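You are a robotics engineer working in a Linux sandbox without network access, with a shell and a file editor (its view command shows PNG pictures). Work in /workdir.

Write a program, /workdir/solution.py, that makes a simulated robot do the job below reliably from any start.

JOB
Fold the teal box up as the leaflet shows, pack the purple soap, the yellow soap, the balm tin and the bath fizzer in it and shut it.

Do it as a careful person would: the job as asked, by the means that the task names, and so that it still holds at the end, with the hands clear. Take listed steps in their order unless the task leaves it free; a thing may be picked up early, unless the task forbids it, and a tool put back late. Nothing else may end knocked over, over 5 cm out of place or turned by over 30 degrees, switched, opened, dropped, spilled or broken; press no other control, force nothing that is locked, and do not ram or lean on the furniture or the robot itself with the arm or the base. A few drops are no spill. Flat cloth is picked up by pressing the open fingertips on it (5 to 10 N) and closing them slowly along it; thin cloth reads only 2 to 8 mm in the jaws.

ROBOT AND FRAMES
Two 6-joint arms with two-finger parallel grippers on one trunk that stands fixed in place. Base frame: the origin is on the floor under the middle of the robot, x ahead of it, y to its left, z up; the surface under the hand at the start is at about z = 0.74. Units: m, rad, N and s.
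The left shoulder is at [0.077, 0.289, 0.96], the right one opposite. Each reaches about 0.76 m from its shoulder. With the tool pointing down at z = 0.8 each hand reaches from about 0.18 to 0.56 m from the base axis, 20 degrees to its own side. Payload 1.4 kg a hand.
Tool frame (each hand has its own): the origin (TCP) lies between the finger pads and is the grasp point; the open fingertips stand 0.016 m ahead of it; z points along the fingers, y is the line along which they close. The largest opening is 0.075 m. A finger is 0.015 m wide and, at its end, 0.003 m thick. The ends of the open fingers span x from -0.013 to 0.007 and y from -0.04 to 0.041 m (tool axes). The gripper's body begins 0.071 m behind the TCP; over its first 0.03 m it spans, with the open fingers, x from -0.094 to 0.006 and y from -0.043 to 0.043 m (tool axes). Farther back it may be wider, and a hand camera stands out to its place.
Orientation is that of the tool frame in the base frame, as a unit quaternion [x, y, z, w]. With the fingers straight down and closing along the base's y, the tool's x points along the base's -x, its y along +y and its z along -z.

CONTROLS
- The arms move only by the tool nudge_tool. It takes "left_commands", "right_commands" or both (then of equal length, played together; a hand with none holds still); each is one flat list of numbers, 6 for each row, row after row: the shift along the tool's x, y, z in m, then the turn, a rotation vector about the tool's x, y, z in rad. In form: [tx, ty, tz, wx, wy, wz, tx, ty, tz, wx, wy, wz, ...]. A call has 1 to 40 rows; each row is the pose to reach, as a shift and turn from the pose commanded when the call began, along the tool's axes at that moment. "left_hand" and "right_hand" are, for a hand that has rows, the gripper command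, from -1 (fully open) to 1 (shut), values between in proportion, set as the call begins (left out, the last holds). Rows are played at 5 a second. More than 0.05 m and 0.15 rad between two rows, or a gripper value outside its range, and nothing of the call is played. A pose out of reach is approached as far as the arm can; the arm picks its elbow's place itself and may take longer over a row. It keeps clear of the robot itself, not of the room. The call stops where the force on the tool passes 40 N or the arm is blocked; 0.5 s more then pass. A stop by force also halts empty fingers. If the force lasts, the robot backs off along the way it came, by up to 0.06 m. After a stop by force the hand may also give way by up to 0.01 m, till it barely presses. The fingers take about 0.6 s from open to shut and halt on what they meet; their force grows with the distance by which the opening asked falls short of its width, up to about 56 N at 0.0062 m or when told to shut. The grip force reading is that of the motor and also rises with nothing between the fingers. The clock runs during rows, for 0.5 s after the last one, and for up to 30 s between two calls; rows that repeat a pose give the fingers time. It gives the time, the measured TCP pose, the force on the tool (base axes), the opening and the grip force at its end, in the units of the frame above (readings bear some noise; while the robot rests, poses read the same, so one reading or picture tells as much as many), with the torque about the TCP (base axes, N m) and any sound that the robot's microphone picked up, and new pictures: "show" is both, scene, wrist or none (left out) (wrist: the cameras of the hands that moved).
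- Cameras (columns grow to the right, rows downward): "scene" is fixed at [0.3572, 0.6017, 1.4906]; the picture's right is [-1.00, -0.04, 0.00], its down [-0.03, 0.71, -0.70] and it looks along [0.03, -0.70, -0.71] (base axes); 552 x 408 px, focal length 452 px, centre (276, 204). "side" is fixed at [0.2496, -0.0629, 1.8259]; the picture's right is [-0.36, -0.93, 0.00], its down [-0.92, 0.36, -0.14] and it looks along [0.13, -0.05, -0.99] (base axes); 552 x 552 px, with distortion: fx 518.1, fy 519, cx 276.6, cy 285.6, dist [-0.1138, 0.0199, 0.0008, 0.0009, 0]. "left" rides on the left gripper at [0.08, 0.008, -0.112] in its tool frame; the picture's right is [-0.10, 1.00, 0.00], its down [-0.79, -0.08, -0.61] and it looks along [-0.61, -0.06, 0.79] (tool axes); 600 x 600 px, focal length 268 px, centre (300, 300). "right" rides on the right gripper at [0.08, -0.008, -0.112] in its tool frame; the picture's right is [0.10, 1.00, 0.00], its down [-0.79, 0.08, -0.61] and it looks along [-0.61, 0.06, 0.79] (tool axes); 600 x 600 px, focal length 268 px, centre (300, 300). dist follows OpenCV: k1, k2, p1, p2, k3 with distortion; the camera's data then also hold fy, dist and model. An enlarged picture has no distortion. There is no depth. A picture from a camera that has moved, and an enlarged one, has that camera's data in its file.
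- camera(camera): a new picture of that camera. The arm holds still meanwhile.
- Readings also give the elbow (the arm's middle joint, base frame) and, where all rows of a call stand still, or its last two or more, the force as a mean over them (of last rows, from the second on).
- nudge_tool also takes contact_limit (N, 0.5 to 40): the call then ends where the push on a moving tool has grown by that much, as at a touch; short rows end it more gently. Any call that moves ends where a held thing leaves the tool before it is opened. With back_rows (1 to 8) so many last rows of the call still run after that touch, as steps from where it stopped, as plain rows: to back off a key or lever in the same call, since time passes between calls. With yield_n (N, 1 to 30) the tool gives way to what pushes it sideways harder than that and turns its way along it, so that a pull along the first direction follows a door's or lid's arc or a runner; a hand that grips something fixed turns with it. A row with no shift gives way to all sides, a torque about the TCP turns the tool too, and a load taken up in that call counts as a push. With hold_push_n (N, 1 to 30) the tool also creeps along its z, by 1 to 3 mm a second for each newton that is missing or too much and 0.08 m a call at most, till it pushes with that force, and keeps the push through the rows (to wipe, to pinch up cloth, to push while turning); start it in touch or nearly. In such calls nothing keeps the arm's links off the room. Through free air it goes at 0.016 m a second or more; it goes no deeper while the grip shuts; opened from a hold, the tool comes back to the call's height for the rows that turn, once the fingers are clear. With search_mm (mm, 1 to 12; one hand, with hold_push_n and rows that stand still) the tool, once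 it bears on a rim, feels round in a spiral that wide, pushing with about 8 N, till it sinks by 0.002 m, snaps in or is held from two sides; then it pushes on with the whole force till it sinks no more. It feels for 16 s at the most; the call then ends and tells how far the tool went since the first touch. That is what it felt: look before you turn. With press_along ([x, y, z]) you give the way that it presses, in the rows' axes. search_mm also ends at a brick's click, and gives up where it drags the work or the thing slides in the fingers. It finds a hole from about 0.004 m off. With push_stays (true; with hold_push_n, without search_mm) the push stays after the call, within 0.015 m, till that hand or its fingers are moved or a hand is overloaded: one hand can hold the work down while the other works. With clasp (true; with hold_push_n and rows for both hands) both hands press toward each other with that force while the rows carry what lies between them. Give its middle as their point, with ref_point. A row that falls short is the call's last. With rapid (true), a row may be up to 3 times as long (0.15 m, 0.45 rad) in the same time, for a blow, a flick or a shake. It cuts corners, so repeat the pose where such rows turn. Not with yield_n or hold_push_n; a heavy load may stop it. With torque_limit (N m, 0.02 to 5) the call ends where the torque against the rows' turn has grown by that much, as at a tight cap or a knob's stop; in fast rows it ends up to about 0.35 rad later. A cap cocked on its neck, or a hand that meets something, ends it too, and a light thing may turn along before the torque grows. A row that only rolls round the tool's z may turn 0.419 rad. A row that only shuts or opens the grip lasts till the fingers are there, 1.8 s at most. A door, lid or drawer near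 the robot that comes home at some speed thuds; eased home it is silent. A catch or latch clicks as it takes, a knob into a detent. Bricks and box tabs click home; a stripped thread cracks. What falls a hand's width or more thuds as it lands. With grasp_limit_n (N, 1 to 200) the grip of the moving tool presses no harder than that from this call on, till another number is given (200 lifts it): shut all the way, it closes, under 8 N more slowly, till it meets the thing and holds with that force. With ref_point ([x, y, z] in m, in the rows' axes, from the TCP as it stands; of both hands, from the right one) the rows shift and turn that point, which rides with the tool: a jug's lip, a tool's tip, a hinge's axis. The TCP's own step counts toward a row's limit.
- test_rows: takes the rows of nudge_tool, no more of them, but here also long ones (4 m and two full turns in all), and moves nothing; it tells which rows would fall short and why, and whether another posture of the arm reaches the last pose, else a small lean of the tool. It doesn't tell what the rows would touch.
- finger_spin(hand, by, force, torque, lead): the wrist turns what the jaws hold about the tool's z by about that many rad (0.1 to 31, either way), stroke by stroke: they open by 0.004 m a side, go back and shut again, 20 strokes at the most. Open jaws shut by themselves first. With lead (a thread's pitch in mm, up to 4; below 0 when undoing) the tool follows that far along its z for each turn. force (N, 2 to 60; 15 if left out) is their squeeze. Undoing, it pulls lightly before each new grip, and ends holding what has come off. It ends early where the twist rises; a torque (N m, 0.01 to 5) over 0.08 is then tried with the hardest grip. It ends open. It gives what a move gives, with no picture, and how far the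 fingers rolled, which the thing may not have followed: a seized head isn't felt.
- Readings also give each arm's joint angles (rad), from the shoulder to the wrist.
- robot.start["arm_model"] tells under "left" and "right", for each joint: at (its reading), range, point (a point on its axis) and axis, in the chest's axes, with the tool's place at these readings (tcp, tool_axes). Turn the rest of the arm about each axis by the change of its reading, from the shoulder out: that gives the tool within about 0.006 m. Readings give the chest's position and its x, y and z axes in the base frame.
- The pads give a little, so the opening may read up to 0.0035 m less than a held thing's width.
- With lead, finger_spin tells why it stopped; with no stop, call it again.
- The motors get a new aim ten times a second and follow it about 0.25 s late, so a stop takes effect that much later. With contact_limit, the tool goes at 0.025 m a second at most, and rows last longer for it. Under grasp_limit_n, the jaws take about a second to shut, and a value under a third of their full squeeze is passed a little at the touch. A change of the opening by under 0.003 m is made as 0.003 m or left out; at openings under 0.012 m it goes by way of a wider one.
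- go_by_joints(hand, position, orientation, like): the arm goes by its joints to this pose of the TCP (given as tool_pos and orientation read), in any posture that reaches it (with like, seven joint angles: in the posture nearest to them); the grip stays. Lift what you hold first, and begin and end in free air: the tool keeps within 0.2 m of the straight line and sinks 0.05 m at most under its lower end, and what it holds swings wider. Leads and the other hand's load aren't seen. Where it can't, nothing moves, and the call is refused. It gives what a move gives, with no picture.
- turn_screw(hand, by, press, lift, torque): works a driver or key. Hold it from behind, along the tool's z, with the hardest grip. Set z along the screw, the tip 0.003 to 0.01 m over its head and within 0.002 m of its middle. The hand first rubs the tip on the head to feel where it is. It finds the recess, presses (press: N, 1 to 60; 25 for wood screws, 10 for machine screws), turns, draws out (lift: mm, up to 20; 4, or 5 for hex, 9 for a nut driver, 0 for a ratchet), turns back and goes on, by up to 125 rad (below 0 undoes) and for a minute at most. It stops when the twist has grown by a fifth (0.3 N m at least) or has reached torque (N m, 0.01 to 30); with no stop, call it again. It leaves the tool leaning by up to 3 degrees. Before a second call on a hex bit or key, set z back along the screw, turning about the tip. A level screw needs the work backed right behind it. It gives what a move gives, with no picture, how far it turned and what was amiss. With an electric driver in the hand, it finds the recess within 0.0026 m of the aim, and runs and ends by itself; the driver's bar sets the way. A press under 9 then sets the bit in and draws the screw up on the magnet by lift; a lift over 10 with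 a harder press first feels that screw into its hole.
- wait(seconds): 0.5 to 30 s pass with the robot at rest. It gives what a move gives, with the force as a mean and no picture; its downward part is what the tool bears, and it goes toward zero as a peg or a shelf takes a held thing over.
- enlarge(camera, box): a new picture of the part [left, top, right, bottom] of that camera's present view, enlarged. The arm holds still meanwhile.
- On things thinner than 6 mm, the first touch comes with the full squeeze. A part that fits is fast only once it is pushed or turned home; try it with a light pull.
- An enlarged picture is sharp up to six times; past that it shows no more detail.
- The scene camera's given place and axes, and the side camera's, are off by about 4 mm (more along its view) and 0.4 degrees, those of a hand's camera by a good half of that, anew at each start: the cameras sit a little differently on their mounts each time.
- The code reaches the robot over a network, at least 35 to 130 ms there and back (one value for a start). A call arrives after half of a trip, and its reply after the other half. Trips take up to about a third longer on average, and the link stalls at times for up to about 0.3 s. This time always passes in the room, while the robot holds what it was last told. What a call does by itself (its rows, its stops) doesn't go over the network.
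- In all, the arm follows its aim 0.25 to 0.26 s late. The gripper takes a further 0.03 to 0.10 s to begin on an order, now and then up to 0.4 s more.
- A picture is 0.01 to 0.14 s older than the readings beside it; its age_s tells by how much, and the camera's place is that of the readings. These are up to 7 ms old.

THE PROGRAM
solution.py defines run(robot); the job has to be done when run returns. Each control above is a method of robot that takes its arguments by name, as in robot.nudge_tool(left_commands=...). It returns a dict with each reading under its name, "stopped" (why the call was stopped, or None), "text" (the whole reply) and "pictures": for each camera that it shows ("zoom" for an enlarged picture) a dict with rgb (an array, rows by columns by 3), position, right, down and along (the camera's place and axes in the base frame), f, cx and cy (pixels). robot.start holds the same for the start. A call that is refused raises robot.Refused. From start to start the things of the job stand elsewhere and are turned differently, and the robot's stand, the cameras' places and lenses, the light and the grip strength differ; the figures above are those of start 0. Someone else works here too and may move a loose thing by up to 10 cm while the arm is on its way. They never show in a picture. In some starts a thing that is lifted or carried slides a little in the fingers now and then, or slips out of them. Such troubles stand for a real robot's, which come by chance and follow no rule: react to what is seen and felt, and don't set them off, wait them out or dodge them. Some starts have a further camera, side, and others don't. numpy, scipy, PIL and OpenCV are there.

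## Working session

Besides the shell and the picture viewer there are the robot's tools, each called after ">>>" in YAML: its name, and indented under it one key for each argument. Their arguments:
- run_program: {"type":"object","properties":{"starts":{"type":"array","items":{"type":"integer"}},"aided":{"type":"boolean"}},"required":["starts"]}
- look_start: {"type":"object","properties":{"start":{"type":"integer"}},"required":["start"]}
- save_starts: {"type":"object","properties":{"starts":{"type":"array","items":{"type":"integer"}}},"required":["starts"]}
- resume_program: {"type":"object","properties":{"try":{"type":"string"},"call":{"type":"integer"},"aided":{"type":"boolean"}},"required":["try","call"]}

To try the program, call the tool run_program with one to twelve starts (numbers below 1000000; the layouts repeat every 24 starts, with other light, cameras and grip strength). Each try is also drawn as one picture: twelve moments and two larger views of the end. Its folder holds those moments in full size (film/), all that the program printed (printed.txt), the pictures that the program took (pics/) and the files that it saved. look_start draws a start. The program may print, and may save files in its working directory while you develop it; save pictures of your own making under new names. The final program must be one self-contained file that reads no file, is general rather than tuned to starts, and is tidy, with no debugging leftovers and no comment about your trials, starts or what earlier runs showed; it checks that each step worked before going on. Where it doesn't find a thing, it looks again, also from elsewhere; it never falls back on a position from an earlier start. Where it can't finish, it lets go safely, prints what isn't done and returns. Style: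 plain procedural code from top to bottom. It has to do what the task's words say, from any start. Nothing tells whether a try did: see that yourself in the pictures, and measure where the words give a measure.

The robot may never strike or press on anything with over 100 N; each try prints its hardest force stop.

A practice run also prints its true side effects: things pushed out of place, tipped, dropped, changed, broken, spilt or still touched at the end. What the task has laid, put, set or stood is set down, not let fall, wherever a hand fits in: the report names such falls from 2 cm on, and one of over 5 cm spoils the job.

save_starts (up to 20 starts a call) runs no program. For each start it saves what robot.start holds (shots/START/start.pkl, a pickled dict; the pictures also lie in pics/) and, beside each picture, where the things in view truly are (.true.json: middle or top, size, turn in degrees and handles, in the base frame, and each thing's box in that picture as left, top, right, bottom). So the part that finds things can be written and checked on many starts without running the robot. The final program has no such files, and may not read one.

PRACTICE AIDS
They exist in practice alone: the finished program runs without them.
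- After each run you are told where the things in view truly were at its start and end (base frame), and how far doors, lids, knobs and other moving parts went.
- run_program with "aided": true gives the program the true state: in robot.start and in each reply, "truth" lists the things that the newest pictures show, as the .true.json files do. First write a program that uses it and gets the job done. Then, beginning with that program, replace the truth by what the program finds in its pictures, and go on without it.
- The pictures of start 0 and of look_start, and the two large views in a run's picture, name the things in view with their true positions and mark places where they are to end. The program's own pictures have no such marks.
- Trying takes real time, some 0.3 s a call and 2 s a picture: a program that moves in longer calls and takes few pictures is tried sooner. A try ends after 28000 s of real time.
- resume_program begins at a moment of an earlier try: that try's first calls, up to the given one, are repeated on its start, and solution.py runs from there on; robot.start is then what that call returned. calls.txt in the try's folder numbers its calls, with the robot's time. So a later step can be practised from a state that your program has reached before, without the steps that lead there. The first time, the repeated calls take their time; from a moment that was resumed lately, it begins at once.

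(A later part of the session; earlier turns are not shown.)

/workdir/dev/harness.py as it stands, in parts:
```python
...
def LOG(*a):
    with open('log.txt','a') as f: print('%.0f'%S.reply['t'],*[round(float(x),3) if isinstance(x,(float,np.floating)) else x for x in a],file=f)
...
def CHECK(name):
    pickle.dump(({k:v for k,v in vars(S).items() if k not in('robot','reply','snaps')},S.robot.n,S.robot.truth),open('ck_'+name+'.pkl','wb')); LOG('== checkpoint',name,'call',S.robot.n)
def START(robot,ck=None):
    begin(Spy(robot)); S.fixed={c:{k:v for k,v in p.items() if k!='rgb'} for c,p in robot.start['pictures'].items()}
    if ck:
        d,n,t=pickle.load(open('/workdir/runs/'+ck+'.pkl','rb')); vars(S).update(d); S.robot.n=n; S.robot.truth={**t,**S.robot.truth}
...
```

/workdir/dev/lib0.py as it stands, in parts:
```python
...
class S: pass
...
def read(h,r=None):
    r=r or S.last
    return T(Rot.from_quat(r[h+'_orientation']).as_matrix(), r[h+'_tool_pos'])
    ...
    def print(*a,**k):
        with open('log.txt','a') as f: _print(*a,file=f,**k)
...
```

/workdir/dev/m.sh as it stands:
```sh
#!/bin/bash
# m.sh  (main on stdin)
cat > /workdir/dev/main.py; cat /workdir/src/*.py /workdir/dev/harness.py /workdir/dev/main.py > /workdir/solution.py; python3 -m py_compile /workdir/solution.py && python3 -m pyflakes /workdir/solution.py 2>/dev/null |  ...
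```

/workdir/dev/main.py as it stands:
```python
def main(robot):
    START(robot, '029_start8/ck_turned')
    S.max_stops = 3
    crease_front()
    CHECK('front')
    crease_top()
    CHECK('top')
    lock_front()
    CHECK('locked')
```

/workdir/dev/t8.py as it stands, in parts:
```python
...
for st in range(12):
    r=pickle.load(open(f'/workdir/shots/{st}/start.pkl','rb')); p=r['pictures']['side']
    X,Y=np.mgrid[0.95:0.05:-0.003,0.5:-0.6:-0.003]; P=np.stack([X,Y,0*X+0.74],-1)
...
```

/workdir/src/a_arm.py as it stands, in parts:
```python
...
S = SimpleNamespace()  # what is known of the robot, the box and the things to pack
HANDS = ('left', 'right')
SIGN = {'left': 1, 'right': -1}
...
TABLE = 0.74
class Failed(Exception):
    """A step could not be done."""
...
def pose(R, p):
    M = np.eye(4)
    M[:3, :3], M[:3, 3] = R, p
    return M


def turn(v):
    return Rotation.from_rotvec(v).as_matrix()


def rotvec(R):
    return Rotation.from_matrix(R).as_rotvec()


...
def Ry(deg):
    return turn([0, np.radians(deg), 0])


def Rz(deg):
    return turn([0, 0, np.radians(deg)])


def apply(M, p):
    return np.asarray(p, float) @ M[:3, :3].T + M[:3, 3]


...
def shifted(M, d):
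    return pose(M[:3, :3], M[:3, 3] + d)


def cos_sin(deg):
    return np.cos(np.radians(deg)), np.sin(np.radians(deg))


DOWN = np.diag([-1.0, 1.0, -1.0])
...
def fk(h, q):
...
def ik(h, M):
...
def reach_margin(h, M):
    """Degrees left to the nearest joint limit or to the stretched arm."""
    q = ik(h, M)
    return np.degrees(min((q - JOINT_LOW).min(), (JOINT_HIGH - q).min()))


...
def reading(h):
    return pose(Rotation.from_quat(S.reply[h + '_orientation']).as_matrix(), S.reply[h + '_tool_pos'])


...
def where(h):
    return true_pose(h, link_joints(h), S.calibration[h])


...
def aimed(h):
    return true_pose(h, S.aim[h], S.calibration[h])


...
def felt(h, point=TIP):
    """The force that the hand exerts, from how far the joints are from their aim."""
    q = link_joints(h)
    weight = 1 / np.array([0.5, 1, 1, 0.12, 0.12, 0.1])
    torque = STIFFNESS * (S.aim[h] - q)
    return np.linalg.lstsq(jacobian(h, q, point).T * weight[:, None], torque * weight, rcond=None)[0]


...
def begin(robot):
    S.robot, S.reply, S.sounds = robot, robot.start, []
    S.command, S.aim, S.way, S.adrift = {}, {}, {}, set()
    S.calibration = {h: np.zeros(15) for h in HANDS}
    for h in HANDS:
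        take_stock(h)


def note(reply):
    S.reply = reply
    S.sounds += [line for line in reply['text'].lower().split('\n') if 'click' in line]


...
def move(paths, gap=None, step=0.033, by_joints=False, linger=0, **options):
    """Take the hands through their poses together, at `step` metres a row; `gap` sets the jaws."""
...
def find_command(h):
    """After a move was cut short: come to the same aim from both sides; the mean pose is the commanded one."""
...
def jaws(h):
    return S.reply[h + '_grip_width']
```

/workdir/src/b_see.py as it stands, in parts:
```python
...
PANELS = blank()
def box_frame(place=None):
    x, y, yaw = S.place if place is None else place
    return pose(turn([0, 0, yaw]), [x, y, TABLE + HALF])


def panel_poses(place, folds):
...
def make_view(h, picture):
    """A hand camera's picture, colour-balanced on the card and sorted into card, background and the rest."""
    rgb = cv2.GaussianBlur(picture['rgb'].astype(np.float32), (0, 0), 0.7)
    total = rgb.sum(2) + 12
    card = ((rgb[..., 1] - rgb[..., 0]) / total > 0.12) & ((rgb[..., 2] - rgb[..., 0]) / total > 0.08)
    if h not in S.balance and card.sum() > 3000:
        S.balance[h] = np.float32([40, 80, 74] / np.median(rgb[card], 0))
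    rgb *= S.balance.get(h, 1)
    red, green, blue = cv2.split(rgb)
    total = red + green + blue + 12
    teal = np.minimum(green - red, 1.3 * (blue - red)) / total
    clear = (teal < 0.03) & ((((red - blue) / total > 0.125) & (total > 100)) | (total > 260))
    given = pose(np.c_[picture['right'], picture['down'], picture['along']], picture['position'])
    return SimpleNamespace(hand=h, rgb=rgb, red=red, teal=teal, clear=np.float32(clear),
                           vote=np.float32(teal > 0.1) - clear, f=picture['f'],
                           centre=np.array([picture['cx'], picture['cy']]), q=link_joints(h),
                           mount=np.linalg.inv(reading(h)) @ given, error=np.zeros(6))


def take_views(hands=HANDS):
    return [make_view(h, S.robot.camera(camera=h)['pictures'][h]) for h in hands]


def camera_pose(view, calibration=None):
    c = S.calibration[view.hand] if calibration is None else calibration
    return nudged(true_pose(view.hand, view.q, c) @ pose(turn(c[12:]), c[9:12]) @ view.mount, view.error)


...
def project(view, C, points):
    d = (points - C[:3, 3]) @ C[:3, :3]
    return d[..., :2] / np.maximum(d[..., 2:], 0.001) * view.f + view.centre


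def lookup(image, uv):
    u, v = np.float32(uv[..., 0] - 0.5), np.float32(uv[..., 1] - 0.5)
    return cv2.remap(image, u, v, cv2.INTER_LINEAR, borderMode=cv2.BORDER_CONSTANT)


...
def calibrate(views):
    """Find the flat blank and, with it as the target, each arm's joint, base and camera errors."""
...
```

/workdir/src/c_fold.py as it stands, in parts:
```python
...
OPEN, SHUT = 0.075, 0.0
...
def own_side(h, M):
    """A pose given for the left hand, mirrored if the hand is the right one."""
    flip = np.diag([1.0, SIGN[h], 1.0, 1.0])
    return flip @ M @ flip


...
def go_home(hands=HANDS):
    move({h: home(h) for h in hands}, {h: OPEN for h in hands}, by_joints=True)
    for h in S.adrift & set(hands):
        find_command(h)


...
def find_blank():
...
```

View /tmp/s.png

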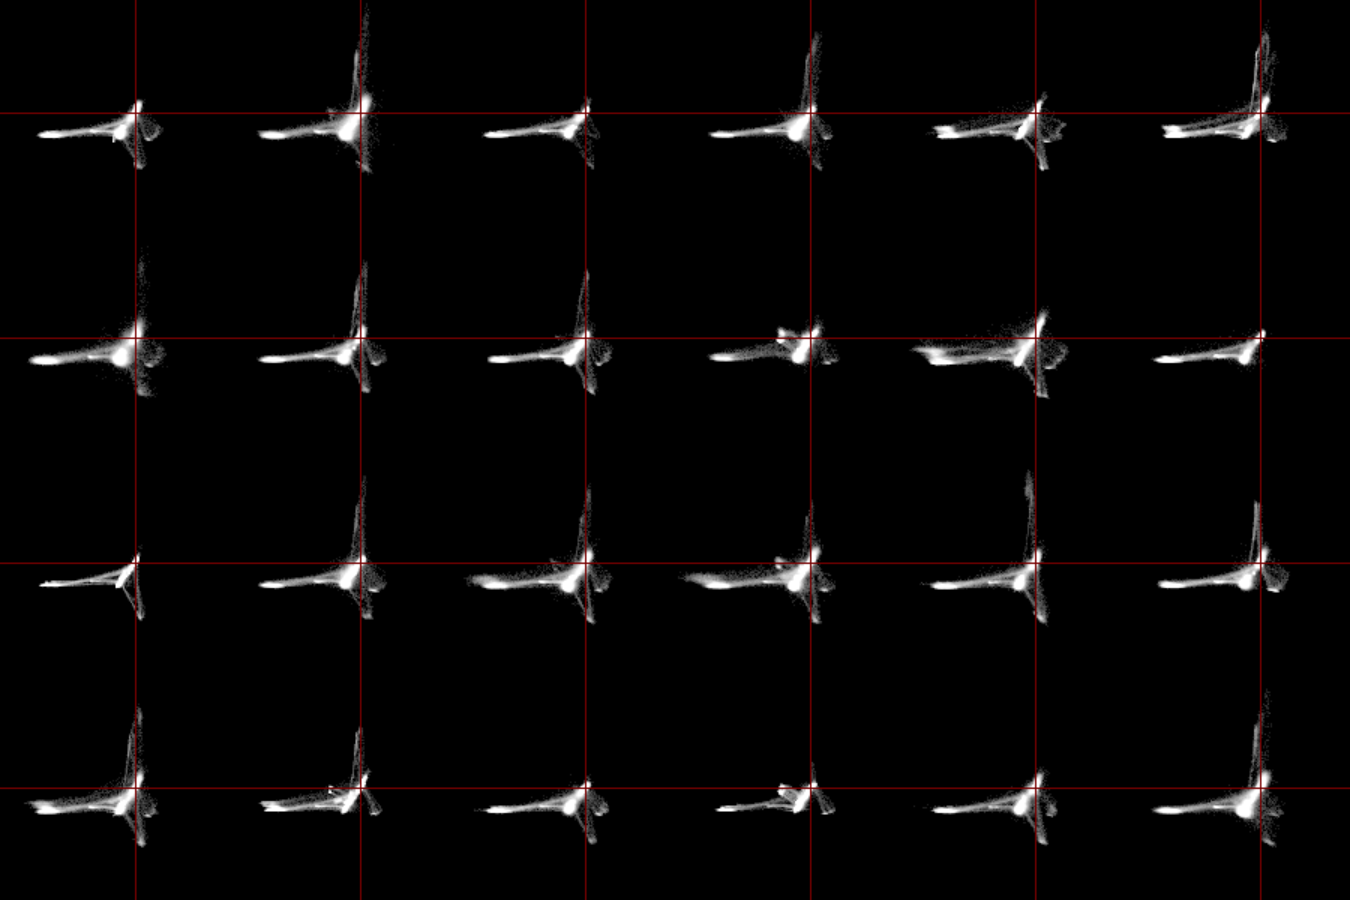

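```bash
cd /workdir; cat > src/bb_things.py <<'E'


# ---------------------------------------------------------------- the things to pack, in pictures

def outline(length, width, radius, heights):
    """Points round a thing with rounded corners, at these heights above its foot."""
    points = []
    for angle in np.arange(7.5, 360, 15):
        way = np.array(cos_sin(angle))
        points += [[*(np.sign(way) * [length / 2 - radius, width / 2 - radius] + radius * way), z] for z in heights]
    return np.array(points)


THINGS = {
    'purple soap': SimpleNamespace(width=0.042, long=True, seen=outline(0.066, 0.042, 0.004, (0.002, 0.021))),
    'yellow soap': SimpleNamespace(width=0.042, long=True, seen=outline(0.066, 0.042, 0.004, (0.002, 0.021))),
    'balm tin': SimpleNamespace(width=0.043, long=False, seen=outline(0.041, 0.041, 0.0205, (0.02,))),
    'bath fizzer': SimpleNamespace(width=0.046, long=False, seen=outline(0.046, 0.046, 0.023, (0.002, 0.023)))}
WAYS = np.array(cos_sin(np.arange(0, 360, 15)))


def colour_masks(view):
    """Where each thing's colour is in a view, and where there is bare table or card."""
    logs = np.log(view.rgb + 4)
    red, blue = logs[..., 0] - logs[..., 1], logs[..., 2] - logs[..., 1]
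    green = view.rgb[..., 1]
    wood = (red > 0.1) & (red < 0.33) & (blue < -0.28) & (blue > -0.65) & (green > 30)
    card = view.teal > 0.08
    light = np.float32(wood * green + card * 1.3 * green)
    light = (cv2.blur(light, (91, 91)) + 1) / (cv2.blur(np.float32(wood | card), (91, 91)) + 0.01)
    return {'purple soap': (blue > 0.1) & (red > 0.08),
            'yellow soap': (blue < -0.78) & (green > 0.5 * light),
            'balm tin': (blue > -0.27) & (np.abs(red - 0.04) < 0.13) & (green > light),
            'bath fizzer': (red > 0.25) & (blue > -0.22) & (blue < 0.1) & (green > 0.4 * light),
            'wood': wood, 'ground': wood | card}


def on_level(view, C, uv, z):
    """The point at this height that a pixel shows."""
    ray = C[:3, :3] @ [*(uv - view.centre) / view.f, 1]
    return C[:3, 3] + ray * (z - C[2, 3]) / min(ray[2], -0.01)


def fit_thing(view, C, name, hull):
    """The place (x, y, yaw) at which the thing has this outline in the view, and the misfit in metres."""
    start = on_level(view, C, hull.mean(0), TABLE + 0.015)
    scale = (start - C[:3, 3]) @ C[:3, 2] / view.f
    target = (hull @ WAYS).max(0)

    def misses(x):
        points = THINGS[name].seen @ turn([0, 0, x[2]]).T + [x[0], x[1], TABLE]
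        return scale * ((project(view, C, points) @ WAYS).max(0) - target)

    x = min(([*start[:2], yaw] for yaw in np.arange(0, 3.1, 0.26)), key=lambda x: np.std(misses(x)))
    for _ in range(4):
        J = np.array([(misses(x + d) - misses(x)) / 1e-4 for d in 1e-4 * np.eye(3)]).T
        x = x - np.linalg.solve(J.T @ J + 1e-5 * np.eye(3), J.T @ misses(x))
    return x, np.sqrt(np.mean(misses(x) ** 2)), scale


def spot_things(views):
    """The best sighting of each thing that lies in full view on the table or the card."""
    best = {}
    for view in views:
        C, masks = camera_pose(view), colour_masks(view)
        for name in THINGS:
            mask = cv2.morphologyEx(np.uint8(masks[name]), cv2.MORPH_CLOSE, np.ones((5, 5), np.uint8))
            for contour in cv2.findContours(mask, cv2.RETR_EXTERNAL, cv2.CHAIN_APPROX_SIMPLE)[0]:
                hull = cv2.convexHull(contour)
                if not 100 < cv2.contourArea(hull) < 30000 or hull.min() < 2 or hull.max() > len(mask) - 3:
                    continue
                hull = hull[:, 0] + 0.5
                place, misfit, scale = fit_thing(view, C, name, hull)
                ring = hull[(hull @ WAYS).argmax(0)] + WAYS.T * 0.007 / scale
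                free = lookup(np.float32(masks['ground']), ring[None]).mean()
                doubt = misfit + 2 * scale + 0.008 * (1 - free)
                LOG2(name, place, misfit, scale, free)
                if misfit < 0.003 and free > 0.7 and 0.1 < place[0] < 0.8 and doubt < best.get(name, [1])[0]:
                    best[name] = doubt, place
    return {name: place for name, (_, place) in best.items()}
E
cat > dev/t9.py <<'E'
import pickle,json,time,sys
exec(''.join(open('/workdir/src/'+f).read() for f in('a_arm.py','b_see.py','bb_things.py')))
np.set_printoptions(precision=3,suppress=True)
rows=[]
def LOG2(name,place,misfit,scale,free):
    e=np.linalg.norm(place[:2]-T[name]['centre'][:2]); dy=(np.degrees(place[2])-T[name]['yaw']+90)%180-90
    rows.append((name,e,dy,misfit,scale,free,tag))
for st in (0,3,5,8):
    d=pickle.load(open(f'/workdir/runs/017_start{st}/data.pkl','rb'))
    T={t['name']:t for t in json.load(open(f'/workdir/shots/{st}/pics/000_scene.true.json'))}
    for c in('side','left','right'):
        try: T.update({t['name']:t for t in json.load(open(f'/workdir/shots/{st}/pics/000_{c}.true.json'))})
        except FileNotFoundError: pass
    begin(SimpleNamespace(start=d[0])); S.balance={}
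    views=[]
    for r in d:
        S.reply=r
        views+=[make_view(h,r['pictures'][h]) for h in HANDS if h in r['pictures']]
    print(st,calibrate(views[:20]),len(views)); t=time.time()
    for i,v in enumerate(views):
        tag=(st,i); spot_things([v])
    print(time.time()-t)
pickle.dump(rows,open('/tmp/rows.pkl','wb'))
for n in THINGS:
    R=np.array([r[1:6] for r in rows if r[0]==n]); ok=(R[:,2]<0.003)&(R[:,4]>0.7); true=R[:,0]<0.03
    print(n,len(R),'accepted',ok.sum(),'false',(ok&~true).sum(),'missed',(true&~ok).sum())
    print(' err',np.percentile(R[ok&true,0]*1000,[50,90,100]),'yaw',np.percentile(abs(R[ok&true,1]),[50,90,100]),'misfit',np.percentile(R[ok&true,2]*1000,[50,90,100]),'free',np.percentile(R[ok&true,4],[0,10,50]))
    for r in rows:
        if r[0]==n and r[1]>0.008 and r[3]<0.004 and r[5]>0.55: print('   ',np.array(r[1:6])*[1000,1,1000,1000,1],r[6])
E
python3 dev/t9.py
```

```text
Traceback (most recent call last):
  File "/workdir/dev/t9.py", line 10, in <module>
    T={t['name']:t for t in json.load(open(f'/workdir/shots/{st}/pics/000_scene.true.json'))}
       ~^^^^^^^^
TypeError: string indices must be integers, not 'str'
```

```bash
cd /workdir; python3 - <<'E'
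s=open('dev/t9.py').read()
a=s.index("    T={t['name']"); b=s.index("    begin(")
s=s[:a]+"    T={t['name']:t for r in d for t in r.get('truth',[])}\n"+s[b:]
open('dev/t9.py','w').write(s)
E
python3 dev/t9.py
```

```text
0 True 34
1.9520294666290283
3 True 34
0.7422807216644287
5 True 34
0.5479202270507812
8 True 34
0.7061309814453125
purple soap 53 accepted 30 false 0 missed 23
 err [ 4.425  9.508 17.623] yaw [ 0.767  2.423 19.027] misfit [1.992 2.599 2.875] free [0.708 0.874 0.982]
    [ 12.879 -15.634   2.202   1.706   0.917] (0, 23)
    [ 9.947 -5.111  2.875  1.168  0.708] (3, 26)
    [ 8.23  -0.523  2.028  1.332  0.883] (3, 32)
    [ 13.914 -41.927   3.409   1.429   1.   ] (5, 21)
    [9.198 1.072 1.595 0.972 1.   ] (8, 0)
    [9.124 1.745 1.901 1.007 1.   ] (8, 2)
    [  9.95  -10.473   3.458   1.537   1.   ] (8, 11)
    [ 17.623 -19.027   2.706   1.641   1.   ] (8, 21)
    [ 9.054 -0.611  1.664  0.891  1.   ] (8, 26)
    [9.459 0.866 1.934 1.019 1.   ] (8, 32)
yellow soap 49 accepted 29 false 0 missed 17
 err [3.518 4.301 5.658] yaw [1.171 1.754 4.403] misfit [1.407 2.162 2.964] free [0.702 0.863 0.958]
    [8.609 6.865 3.315 1.033 0.963] (8, 18)
balm tin 363 accepted 45 false 1 missed 12
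 err [ 6.28   9.171 14.962] yaw [62.407 82.387 89.583] misfit [0.998 1.224 1.583] free [0.833 0.963 1.   ]
    [ 8.245 36.104  1.074  0.995  1.   ] (3, 0)
    [ 8.681 80.774  1.193  0.968  1.   ] (3, 2)
    [ 8.439 74.887  0.717  1.54   1.   ] (3, 11)
    [551.986  66.332   3.81    0.755   0.902] (3, 15)
    [10.664 76.743  0.852  1.761  1.   ] (3, 21)
    [ 9.673 87.277  1.076  0.835  1.   ] (3, 26)
    [ 10.951 -89.583   1.234   0.784   0.875] (3, 28)
    [ 8.179 72.413  0.998  0.905  1.   ] (3, 30)
    [ 9.251 80.056  1.27   0.967  1.   ] (3, 32)
    [597.309  -6.165   2.692   1.76    0.705] (5, 20)
    [  8.754 -57.612   0.984   1.72    0.833] (5, 21)
    [10.206 62.092  3.886  1.585  0.63 ] (5, 33)
    [  8.841 -77.819   0.628   1.118   1.   ] (8, 0)
    [  8.693 -80.885   0.752   1.145   1.   ] (8, 2)
    [ 8.713 88.971  0.999  0.945  1.   ] (8, 4)
    [  8.099 -82.478   1.2     0.583   1.   ] (8, 16)
    [ 14.962 -75.855   1.463   1.62    0.958] (8, 21)
    [ 8.358 75.592  0.912  0.919  1.   ] (8, 26)
    [ 8.805 53.586  1.019  0.894  1.   ] (8, 28)
    [ 10.191 -53.792   3.143   0.951   0.642] (8, 30)
    [ 8.986 82.176  0.944  1.139  1.   ] (8, 32)
bath fizzer 76 accepted 36 false 0 missed 15
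 err [3.71  4.194 5.446] yaw [38.607 76.814 82.055] misfit [0.964 2.743 2.968] free [0.75  0.776 1.   ]
    [ 19.386 -18.72    3.243   2.042   0.922] (3, 22)
```

```bash
cd /workdir; cat > dev/t10.py <<'E'
import pickle,json,time,sys
exec(''.join(open('/workdir/src/'+f).read() for f in('a_arm.py','b_see.py','bb_things.py')))
np.set_printoptions(precision=3,suppress=True)
ims=[]
def LOG2(name,place,misfit,scale,free):
    tb=T['teal box']; yaw=np.radians(tb['yaw']+90); yaw=S.place[2]+(yaw-S.place[2]+np.pi/2)%np.pi-np.pi/2
    A=box_frame()@np.linalg.inv(box_frame([*tb['centre'][:2],yaw])); t=apply(A,T[name]['centre'])
    e=place[:2]-t[:2]
    if np.linalg.norm(e)<0.03 and free>0.9 and (name,st) not in done and scale<0.0011:
        done.add((name,st)); print(st,name,tag,e*1000,misfit*1000)
        C=camera_pose(v); uv=project(v,C,THINGS[name].seen@turn([0,0,place[2]]).T+[*place[:2],TABLE]); c=uv.mean(0).astype(int)
        im=np.pad(np.uint8(np.clip(v.rgb*1.3,0,255)),((60,60),(60,60),(0,0)))[c[1]+10:c[1]+110,c[0]+10:c[0]+110]
        m=np.pad(np.uint8(colour_masks(v)[name]),60)[c[1]+10:c[1]+110,c[0]+10:c[0]+110]
        im=cv2.resize(im,None,fx=3,fy=3); m=cv2.resize(m,None,fx=3,fy=3,interpolation=0)
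        cv2.drawContours(im,cv2.findContours(m,cv2.RETR_EXTERNAL,1)[0],-1,(0,255,0))
        cv2.polylines(im,[cv2.convexHull(np.int32((uv-c+50)*3))],True,(255,0,0)); ims.append(im)
done=set()
for st in (0,3,5,8):
    d=pickle.load(open(f'/workdir/runs/017_start{st}/data.pkl','rb'))
    T={t['name']:t for r in d for t in r.get('truth',[])}
    begin(SimpleNamespace(start=d[0])); S.balance={}
    views=[]
    for r in d:
        S.reply=r
        views+=[make_view(h,r['pictures'][h]) for h in HANDS if h in r['pictures']]
    print(st,calibrate(views[:20]),S.place,T['teal box']['centre'],T['teal box']['yaw'],np.degrees(S.place[2]))
    for i,v in enumerate(views):
        tag=(st,i,v.hand); spot_things([v])
ims+=[ims[0]*0]*(-len(ims)%5)
cv2.imwrite('/tmp/s.png',np.vstack([np.hstack(ims[i:i+5]) for i in range(0,len(ims),5)])[...,::-1])
E
python3 dev/t10.py
```

```text
0 True [ 0.39   0.012 -0.364] [0.394, 0.01, 0.741] -111.0 -20.83925671718859
0 balm tin (0, 0, 'left') [ 0.398 -0.232] 1.0675517475953409
0 yellow soap (0, 3, 'right') [-0.049  0.878] 1.3229310971426973
0 purple soap (0, 6, 'left') [ 1.426 -0.421] 1.5253579756034625
0 bath fizzer (0, 9, 'right') [-0.249 -0.285] 0.9743512075715526
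3 True [0.38  0.053 0.745] [0.385, 0.051, 0.741] -48.0 42.706959272041345
3 balm tin (3, 0, 'left') [0.739 1.164] 1.0736286771309647
3 purple soap (3, 6, 'left') [1.595 0.491] 1.6076501944859303
3 yellow soap (3, 7, 'right') [-0.351  0.32 ] 1.4379359318403757
3 bath fizzer (3, 9, 'right') [-0.279 -0.523] 0.9032133485820688
5 True [ 0.311  0.037 -0.391] [0.311, 0.036, 0.741] -113.0 -22.38127272487268
5 purple soap (5, 2, 'left') [ 2.014 -2.635] 2.088045049494852
5 bath fizzer (5, 5, 'right') [ 0.839 -0.688] 0.6758534375314246
5 balm tin (5, 6, 'left') [-2.034 -0.233] 1.1353910133630496
8 True [0.381 0.053 0.024] [0.383, 0.05, 0.741] -90.0 1.386098929827121
8 purple soap (8, 0, 'left') [ 0.377 -0.191] 1.5948165890556172
8 yellow soap (8, 1, 'right') [0.333 0.127] 1.4067006904730215
8 bath fizzer (8, 1, 'right') [-0.761 -0.162] 0.9762585270069597
8 balm tin (8, 4, 'left') [-1.94  -1.081] 0.998759826551865
```

View /tmp/s.png

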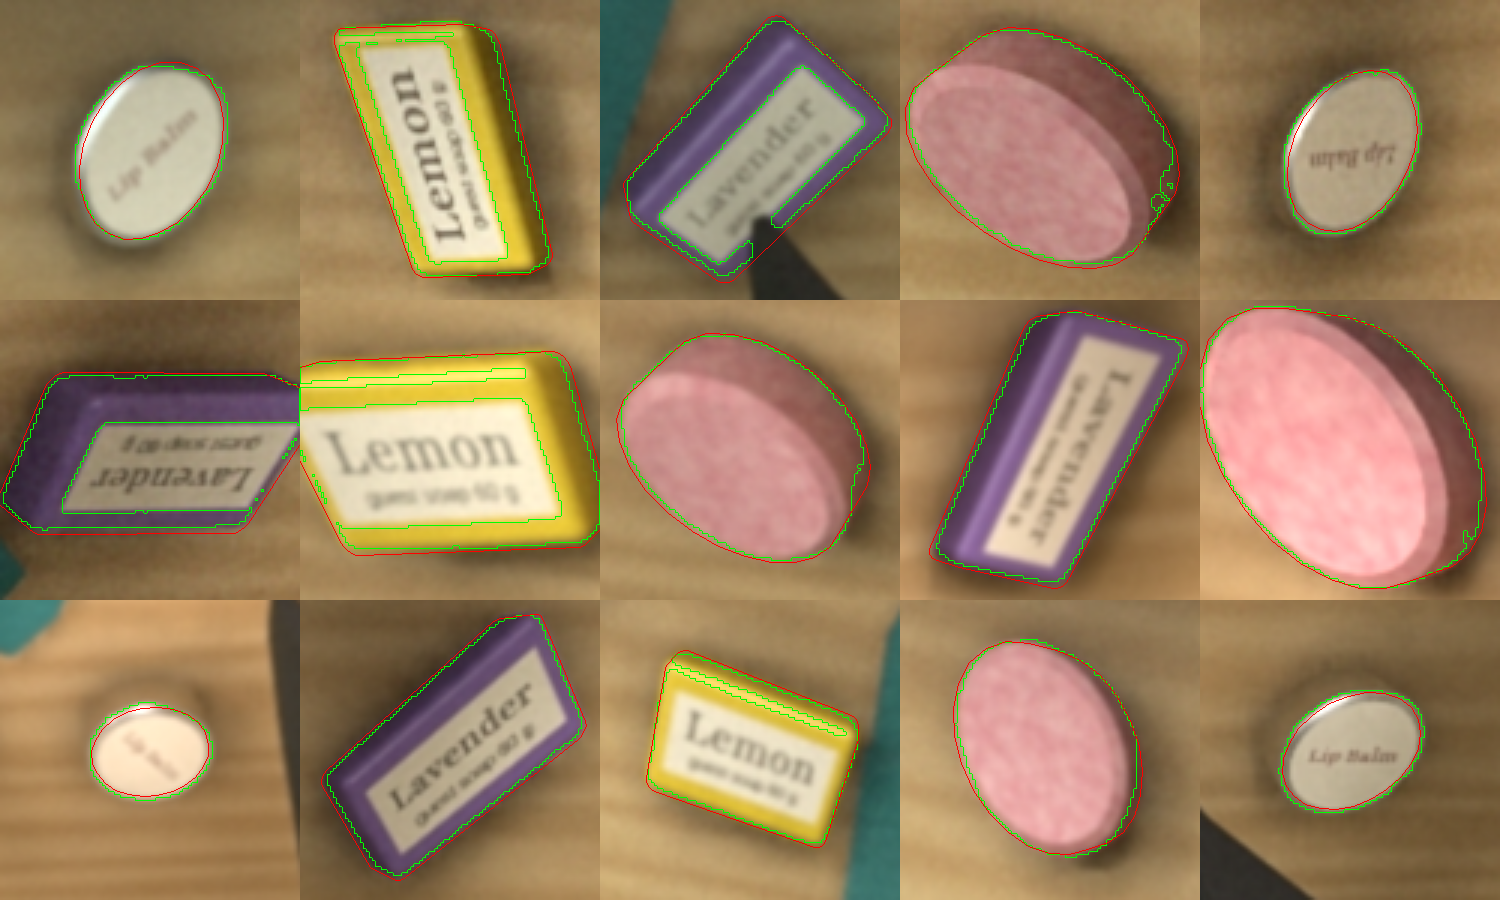

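```bash
cd /workdir; sed -i 's/outline(0.066, 0.042, 0.004/outline(0.0635, 0.0395, 0.004/; s/outline(0.041, 0.041, 0.0205/outline(0.043, 0.043, 0.0215/; s/outline(0.046, 0.046, 0.023/outline(0.045, 0.045, 0.0225/; s/misfit < 0.003 and free > 0.7 /misfit < 0.0023 and free > 0.75 /; /LOG2/d' src/bb_things.py
cat > /tmp/top.py <<'E'
import pickle,json
exec(open('/workdir/src/a_arm.py').read()+open('/workdir/src/b_see.py').read())
ims=[]
for st in range(12):
    r=pickle.load(open(f'/workdir/shots/{st}/start.pkl','rb')); p=r['pictures']['side']
    X,Y=np.mgrid[0.85:0.05:-0.0035,0.7:-0.65:-0.0035]; P=np.stack([X,Y,0*X+0.74],-1)
    R=np.c_[p['right'],p['down'],p['along']]; d=(P-p['position'])@R
    K=np.array([[p['f'],0,p['cx']],[0,p.get('fy',p['f']),p['cy']],[0,0,1]])
    uv,_=cv2.projectPoints(d.reshape(-1,3),np.zeros(3),np.zeros(3),K,np.array(p.get('dist',[0]*5),float)); uv=np.float32(uv.reshape(*X.shape,2))
    im=cv2.remap(p['rgb'][...,::-1],uv[...,0],uv[...,1],cv2.INTER_LINEAR).copy()
    for n,M in panel_poses((0.35,0.02,np.pi/2),{}).items():
        c=apply(M,np.c_[PANELS[n].corners,np.zeros(len(PANELS[n].corners))]); cv2.polylines(im,[np.int32(np.c_[(0.7-c[:,1])/.0035,(0.85-c[:,0])/.0035])],True,(0,255,255),1)
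    for x,y in ((0.27,0.45),(0.37,0.45),(0.27,-0.33),(0.37,-0.33)): cv2.circle(im,(int((0.7-y)/.0035),int((0.85-x)/.0035)),9,(0,0,255))
    cv2.putText(im,str(st),(4,16),0,.6,(0,0,255),2); ims.append((255*(im/255)**.75).astype(np.uint8))
cv2.imwrite('/tmp/s.png',np.vstack([np.hstack(ims[i:i+4]) for i in (0,4,8)]))
E
python3 /tmp/top.py
```

```text
(no output)
```

View /tmp/s.png

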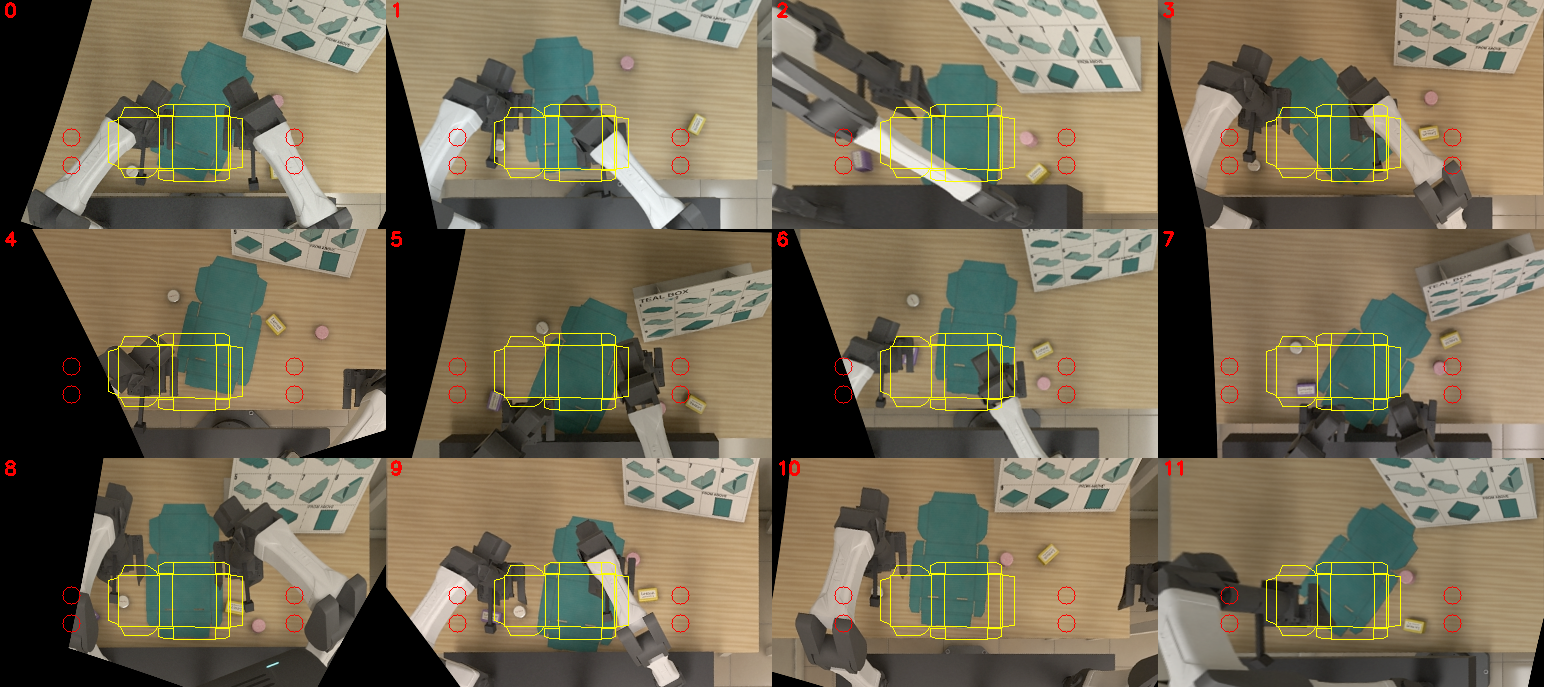

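```bash
cd /workdir; cat > src/d_carry.py <<'E'


# ---------------------------------------------------------------- moving the things

PAD = np.array([-0.003, 0.0, 0.009])  # the middle of a grip on a thing, in the tool frame
CAMERA, BODY = np.array([0.1, 0.0, -0.112]), np.array([-0.094, 0.0, -0.09])
PARKING = {'left': [(0.29, 0.44), (0.39, 0.44), (0.29, 0.54), (0.39, 0.54)],
           'right': [(0.29, -0.31), (0.29, -0.41), (0.39, -0.31), (0.39, -0.41)]}


def find_thing(name):
    """Look for a thing from above its side of the table, and from elsewhere if it isn't there."""
    for R, place in ((DOWN, (0.38, 0.30, 0.97)), (Ry(-30) @ DOWN, (0.52, 0.2, 0.95)),
                     (Rz(-60) @ DOWN, (0.33, 0.42, 0.94)), (Rz(-90) @ DOWN, (0.36, 0.12, 0.94)),
                     (Rz(40) @ Ry(-20) @ DOWN, (0.46, 0.36, 0.95)), (DOWN, (0.30, 0.14, 0.95))):
        move({h: own_side(h, pose(R, place)) for h in HANDS}, {h: OPEN for h in HANDS}, by_joints=True, linger=1)
        seen = spot_things(take_views())
        S.things.update(seen)
        if name in seen:
            return
    raise Failed(f'the {name} was not found')


def grasp(place, camera, lean, height=0.0):
    """The fingers round a thing at this place, with the camera toward `camera` degrees."""
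    R = Rz(camera - 180) @ DOWN @ Ry(lean)
    return pose(R, [place[0], place[1], TABLE + 0.014 + height] - R @ PAD)


def best_camera(h, name, place, lean, aligned):
    """The cost and the camera's direction of the handiest grasp at a place; `aligned` keeps it along the yaw."""
    inward = 180 + np.degrees(np.arctan2(place[1] - 0.3 * SIGN[h], place[0] - 0.06))
    rolls = (np.degrees(place[2]) - inward + 90) % 180 - 90 + np.array([-180, 0, 180]) if aligned else range(-120, 121, 10)

    def cost(roll):
        M = grasp(place, inward + roll, lean)
        margin = min(reach_margin(h, M), reach_margin(h, shifted(M, [0, 0, 0.07])))
        ahead = apply(M, [CAMERA, BODY])[:, 0]
        tips = apply(M, [[0, 0.043, 0], [0, -0.043, 0]])[:, :2]
        room = min([np.linalg.norm(tips - p[:2], axis=1).min() for n, p in S.things.items() if n != name] + [0.05])
        return (0.02 * abs(roll) + 100 * (abs(roll) > 150) + 3 * max(0, 4 - margin) + 0.2 * max(0, 18 - margin)
                + 1000 * (max(0, 0.18 - ahead.min()) + 0.05 - room) + 100 * (h == 'right') * max(0, ahead.max() - 0.48))

    return min((cost(roll), inward + roll) for roll in rolls)


def plan_carry(h, name, goal, packing):
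    """The lean of the hand and the camera's directions at the start and at the goal."""
    plans = []
    for lean in (0,) if packing else (0, 15, -15, 30, -30):
        first = best_camera(h, name, S.things[name], lean, THINGS[name].long)
        last = best_camera(h, name, goal, lean, THINGS[name].long or packing)
        plans.append((first[0] + last[0] + 0.1 * abs(lean), lean, first[1], last[1]))
    return min(plans)[1:]


def pick_up(h, name, goal, packing):
    """Look at the thing from close by and grip it. Gives the plan for carrying it."""
    for _ in range(4):
        place = S.things[name]
        lean, camera, _ = plan_carry(h, name, goal, packing)
        move({h: grasp(place, camera, lean, 0.07)}, {h: OPEN}, by_joints=True, linger=1)
        seen = spot_things(take_views([h]))
        S.things.update(seen)
        if name not in seen:
            find_thing(name)
        elif np.linalg.norm(seen[name][:2] - place[:2]) < 0.012:
            break
    else:
        raise Failed(f'the {name} could not be measured')
    lean, camera, last = plan_carry(h, name, goal, packing)
    move({h: grasp(S.things[name], camera, lean, 0.06)}, by_joints=True)
    move({h: grasp(S.things[name], camera, lean)}, step=0.02, linger=1)
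    move({}, {h: SHUT}, linger=3, grasp_limit_n=15)
    LOG('gripped', name, S.things[name], lean, round(camera), round(last), jaws(h), apply(where(h), PAD), S.reply[h + '_finger_force'])
    if abs(jaws(h) - THINGS[name].width) > 0.006:
        raise Failed(f'the {name} is not between the fingers')
    return lean, camera, last


def carry(h, name, goal, packing=False):
    """Carry a thing low over the table and set it down at the goal (x, y, yaw)."""
    lean, first, last = pick_up(h, name, goal, packing)
    start, height = S.things[name], 0.033
    way = [grasp(start + t * (goal - start), first + t * (last - first), lean, height) for t in np.linspace(0, 1, 7)]
    move({h: way}, step=0.025)
    move({h: grasp(goal, last, lean, -0.001)}, step=0.012, linger=1)
    LOG('down', name, jaws(h), apply(where(h), PAD), felt(h).round(1))
    move({}, {h: THINGS[name].width + 0.014}, linger=1, grasp_limit_n=200)
    move({h: grasp(goal, last, lean, 0.08)}, step=0.025)
    S.things[name] = goal


def parked(place):
    return place[0] < 0.42 and (place[1] > 0.41 or place[1] < -0.28)


def clear_table(views):
    """Move the things to the sides, out of the way of the box."""
    S.things = spot_things(views)
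    LOG(S.things)
    for name in THINGS:
        if name not in S.things:
            find_thing(name)
    for name in sorted(THINGS, key=lambda n: -abs(S.things[n][1])):
        if not parked(S.things[name]):
            h = 'left' if S.things[name][1] > 0 else 'right'
            others = np.array([p[:2] for n, p in S.things.items() if n != name])
            spot = max(PARKING[h], key=lambda p: min(0.09, np.linalg.norm(others - p, axis=1).min()))
            carry(h, name, np.array([*spot, 0.0]))
            go_home([h])
E
dev/m.sh <<'E'
def main(robot):
    START(robot); S.max_stops=3
    views=find_blank()
    clear_table(views)
    CHECK('parked')
    LOG('home',(reading('left')[:3,3]-fk('left',S.aim['left'])[:3,3])*1000)
    for k in range(2):
        M=fk('left',S.aim['left']); 
        move({'left':shifted(aimed('left'),[0.05,0.05*(1-2*k),-0.03])})
        r=S.robot.go_by_joints(hand='left',position=list(M[:3,3]),orientation=list(Rotation.from_matrix(M[:3,:3]).as_quat())); note(r); LOG(r['text'][:200])
        LOG('joints',(reading('left')[:3,3]-M[:3,3])*1000)
        S.command['left']=M; S.aim['left']=ik('left',M); S.way['left']=np.zeros(6)
        find_command('left'); LOG('command off by',(S.command['left'][:3,3]-M[:3,3])*1000,np.degrees(rotvec(S.command['left'][:3,:3].T@M[:3,:3])))
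E
```

```text
(no output)
```

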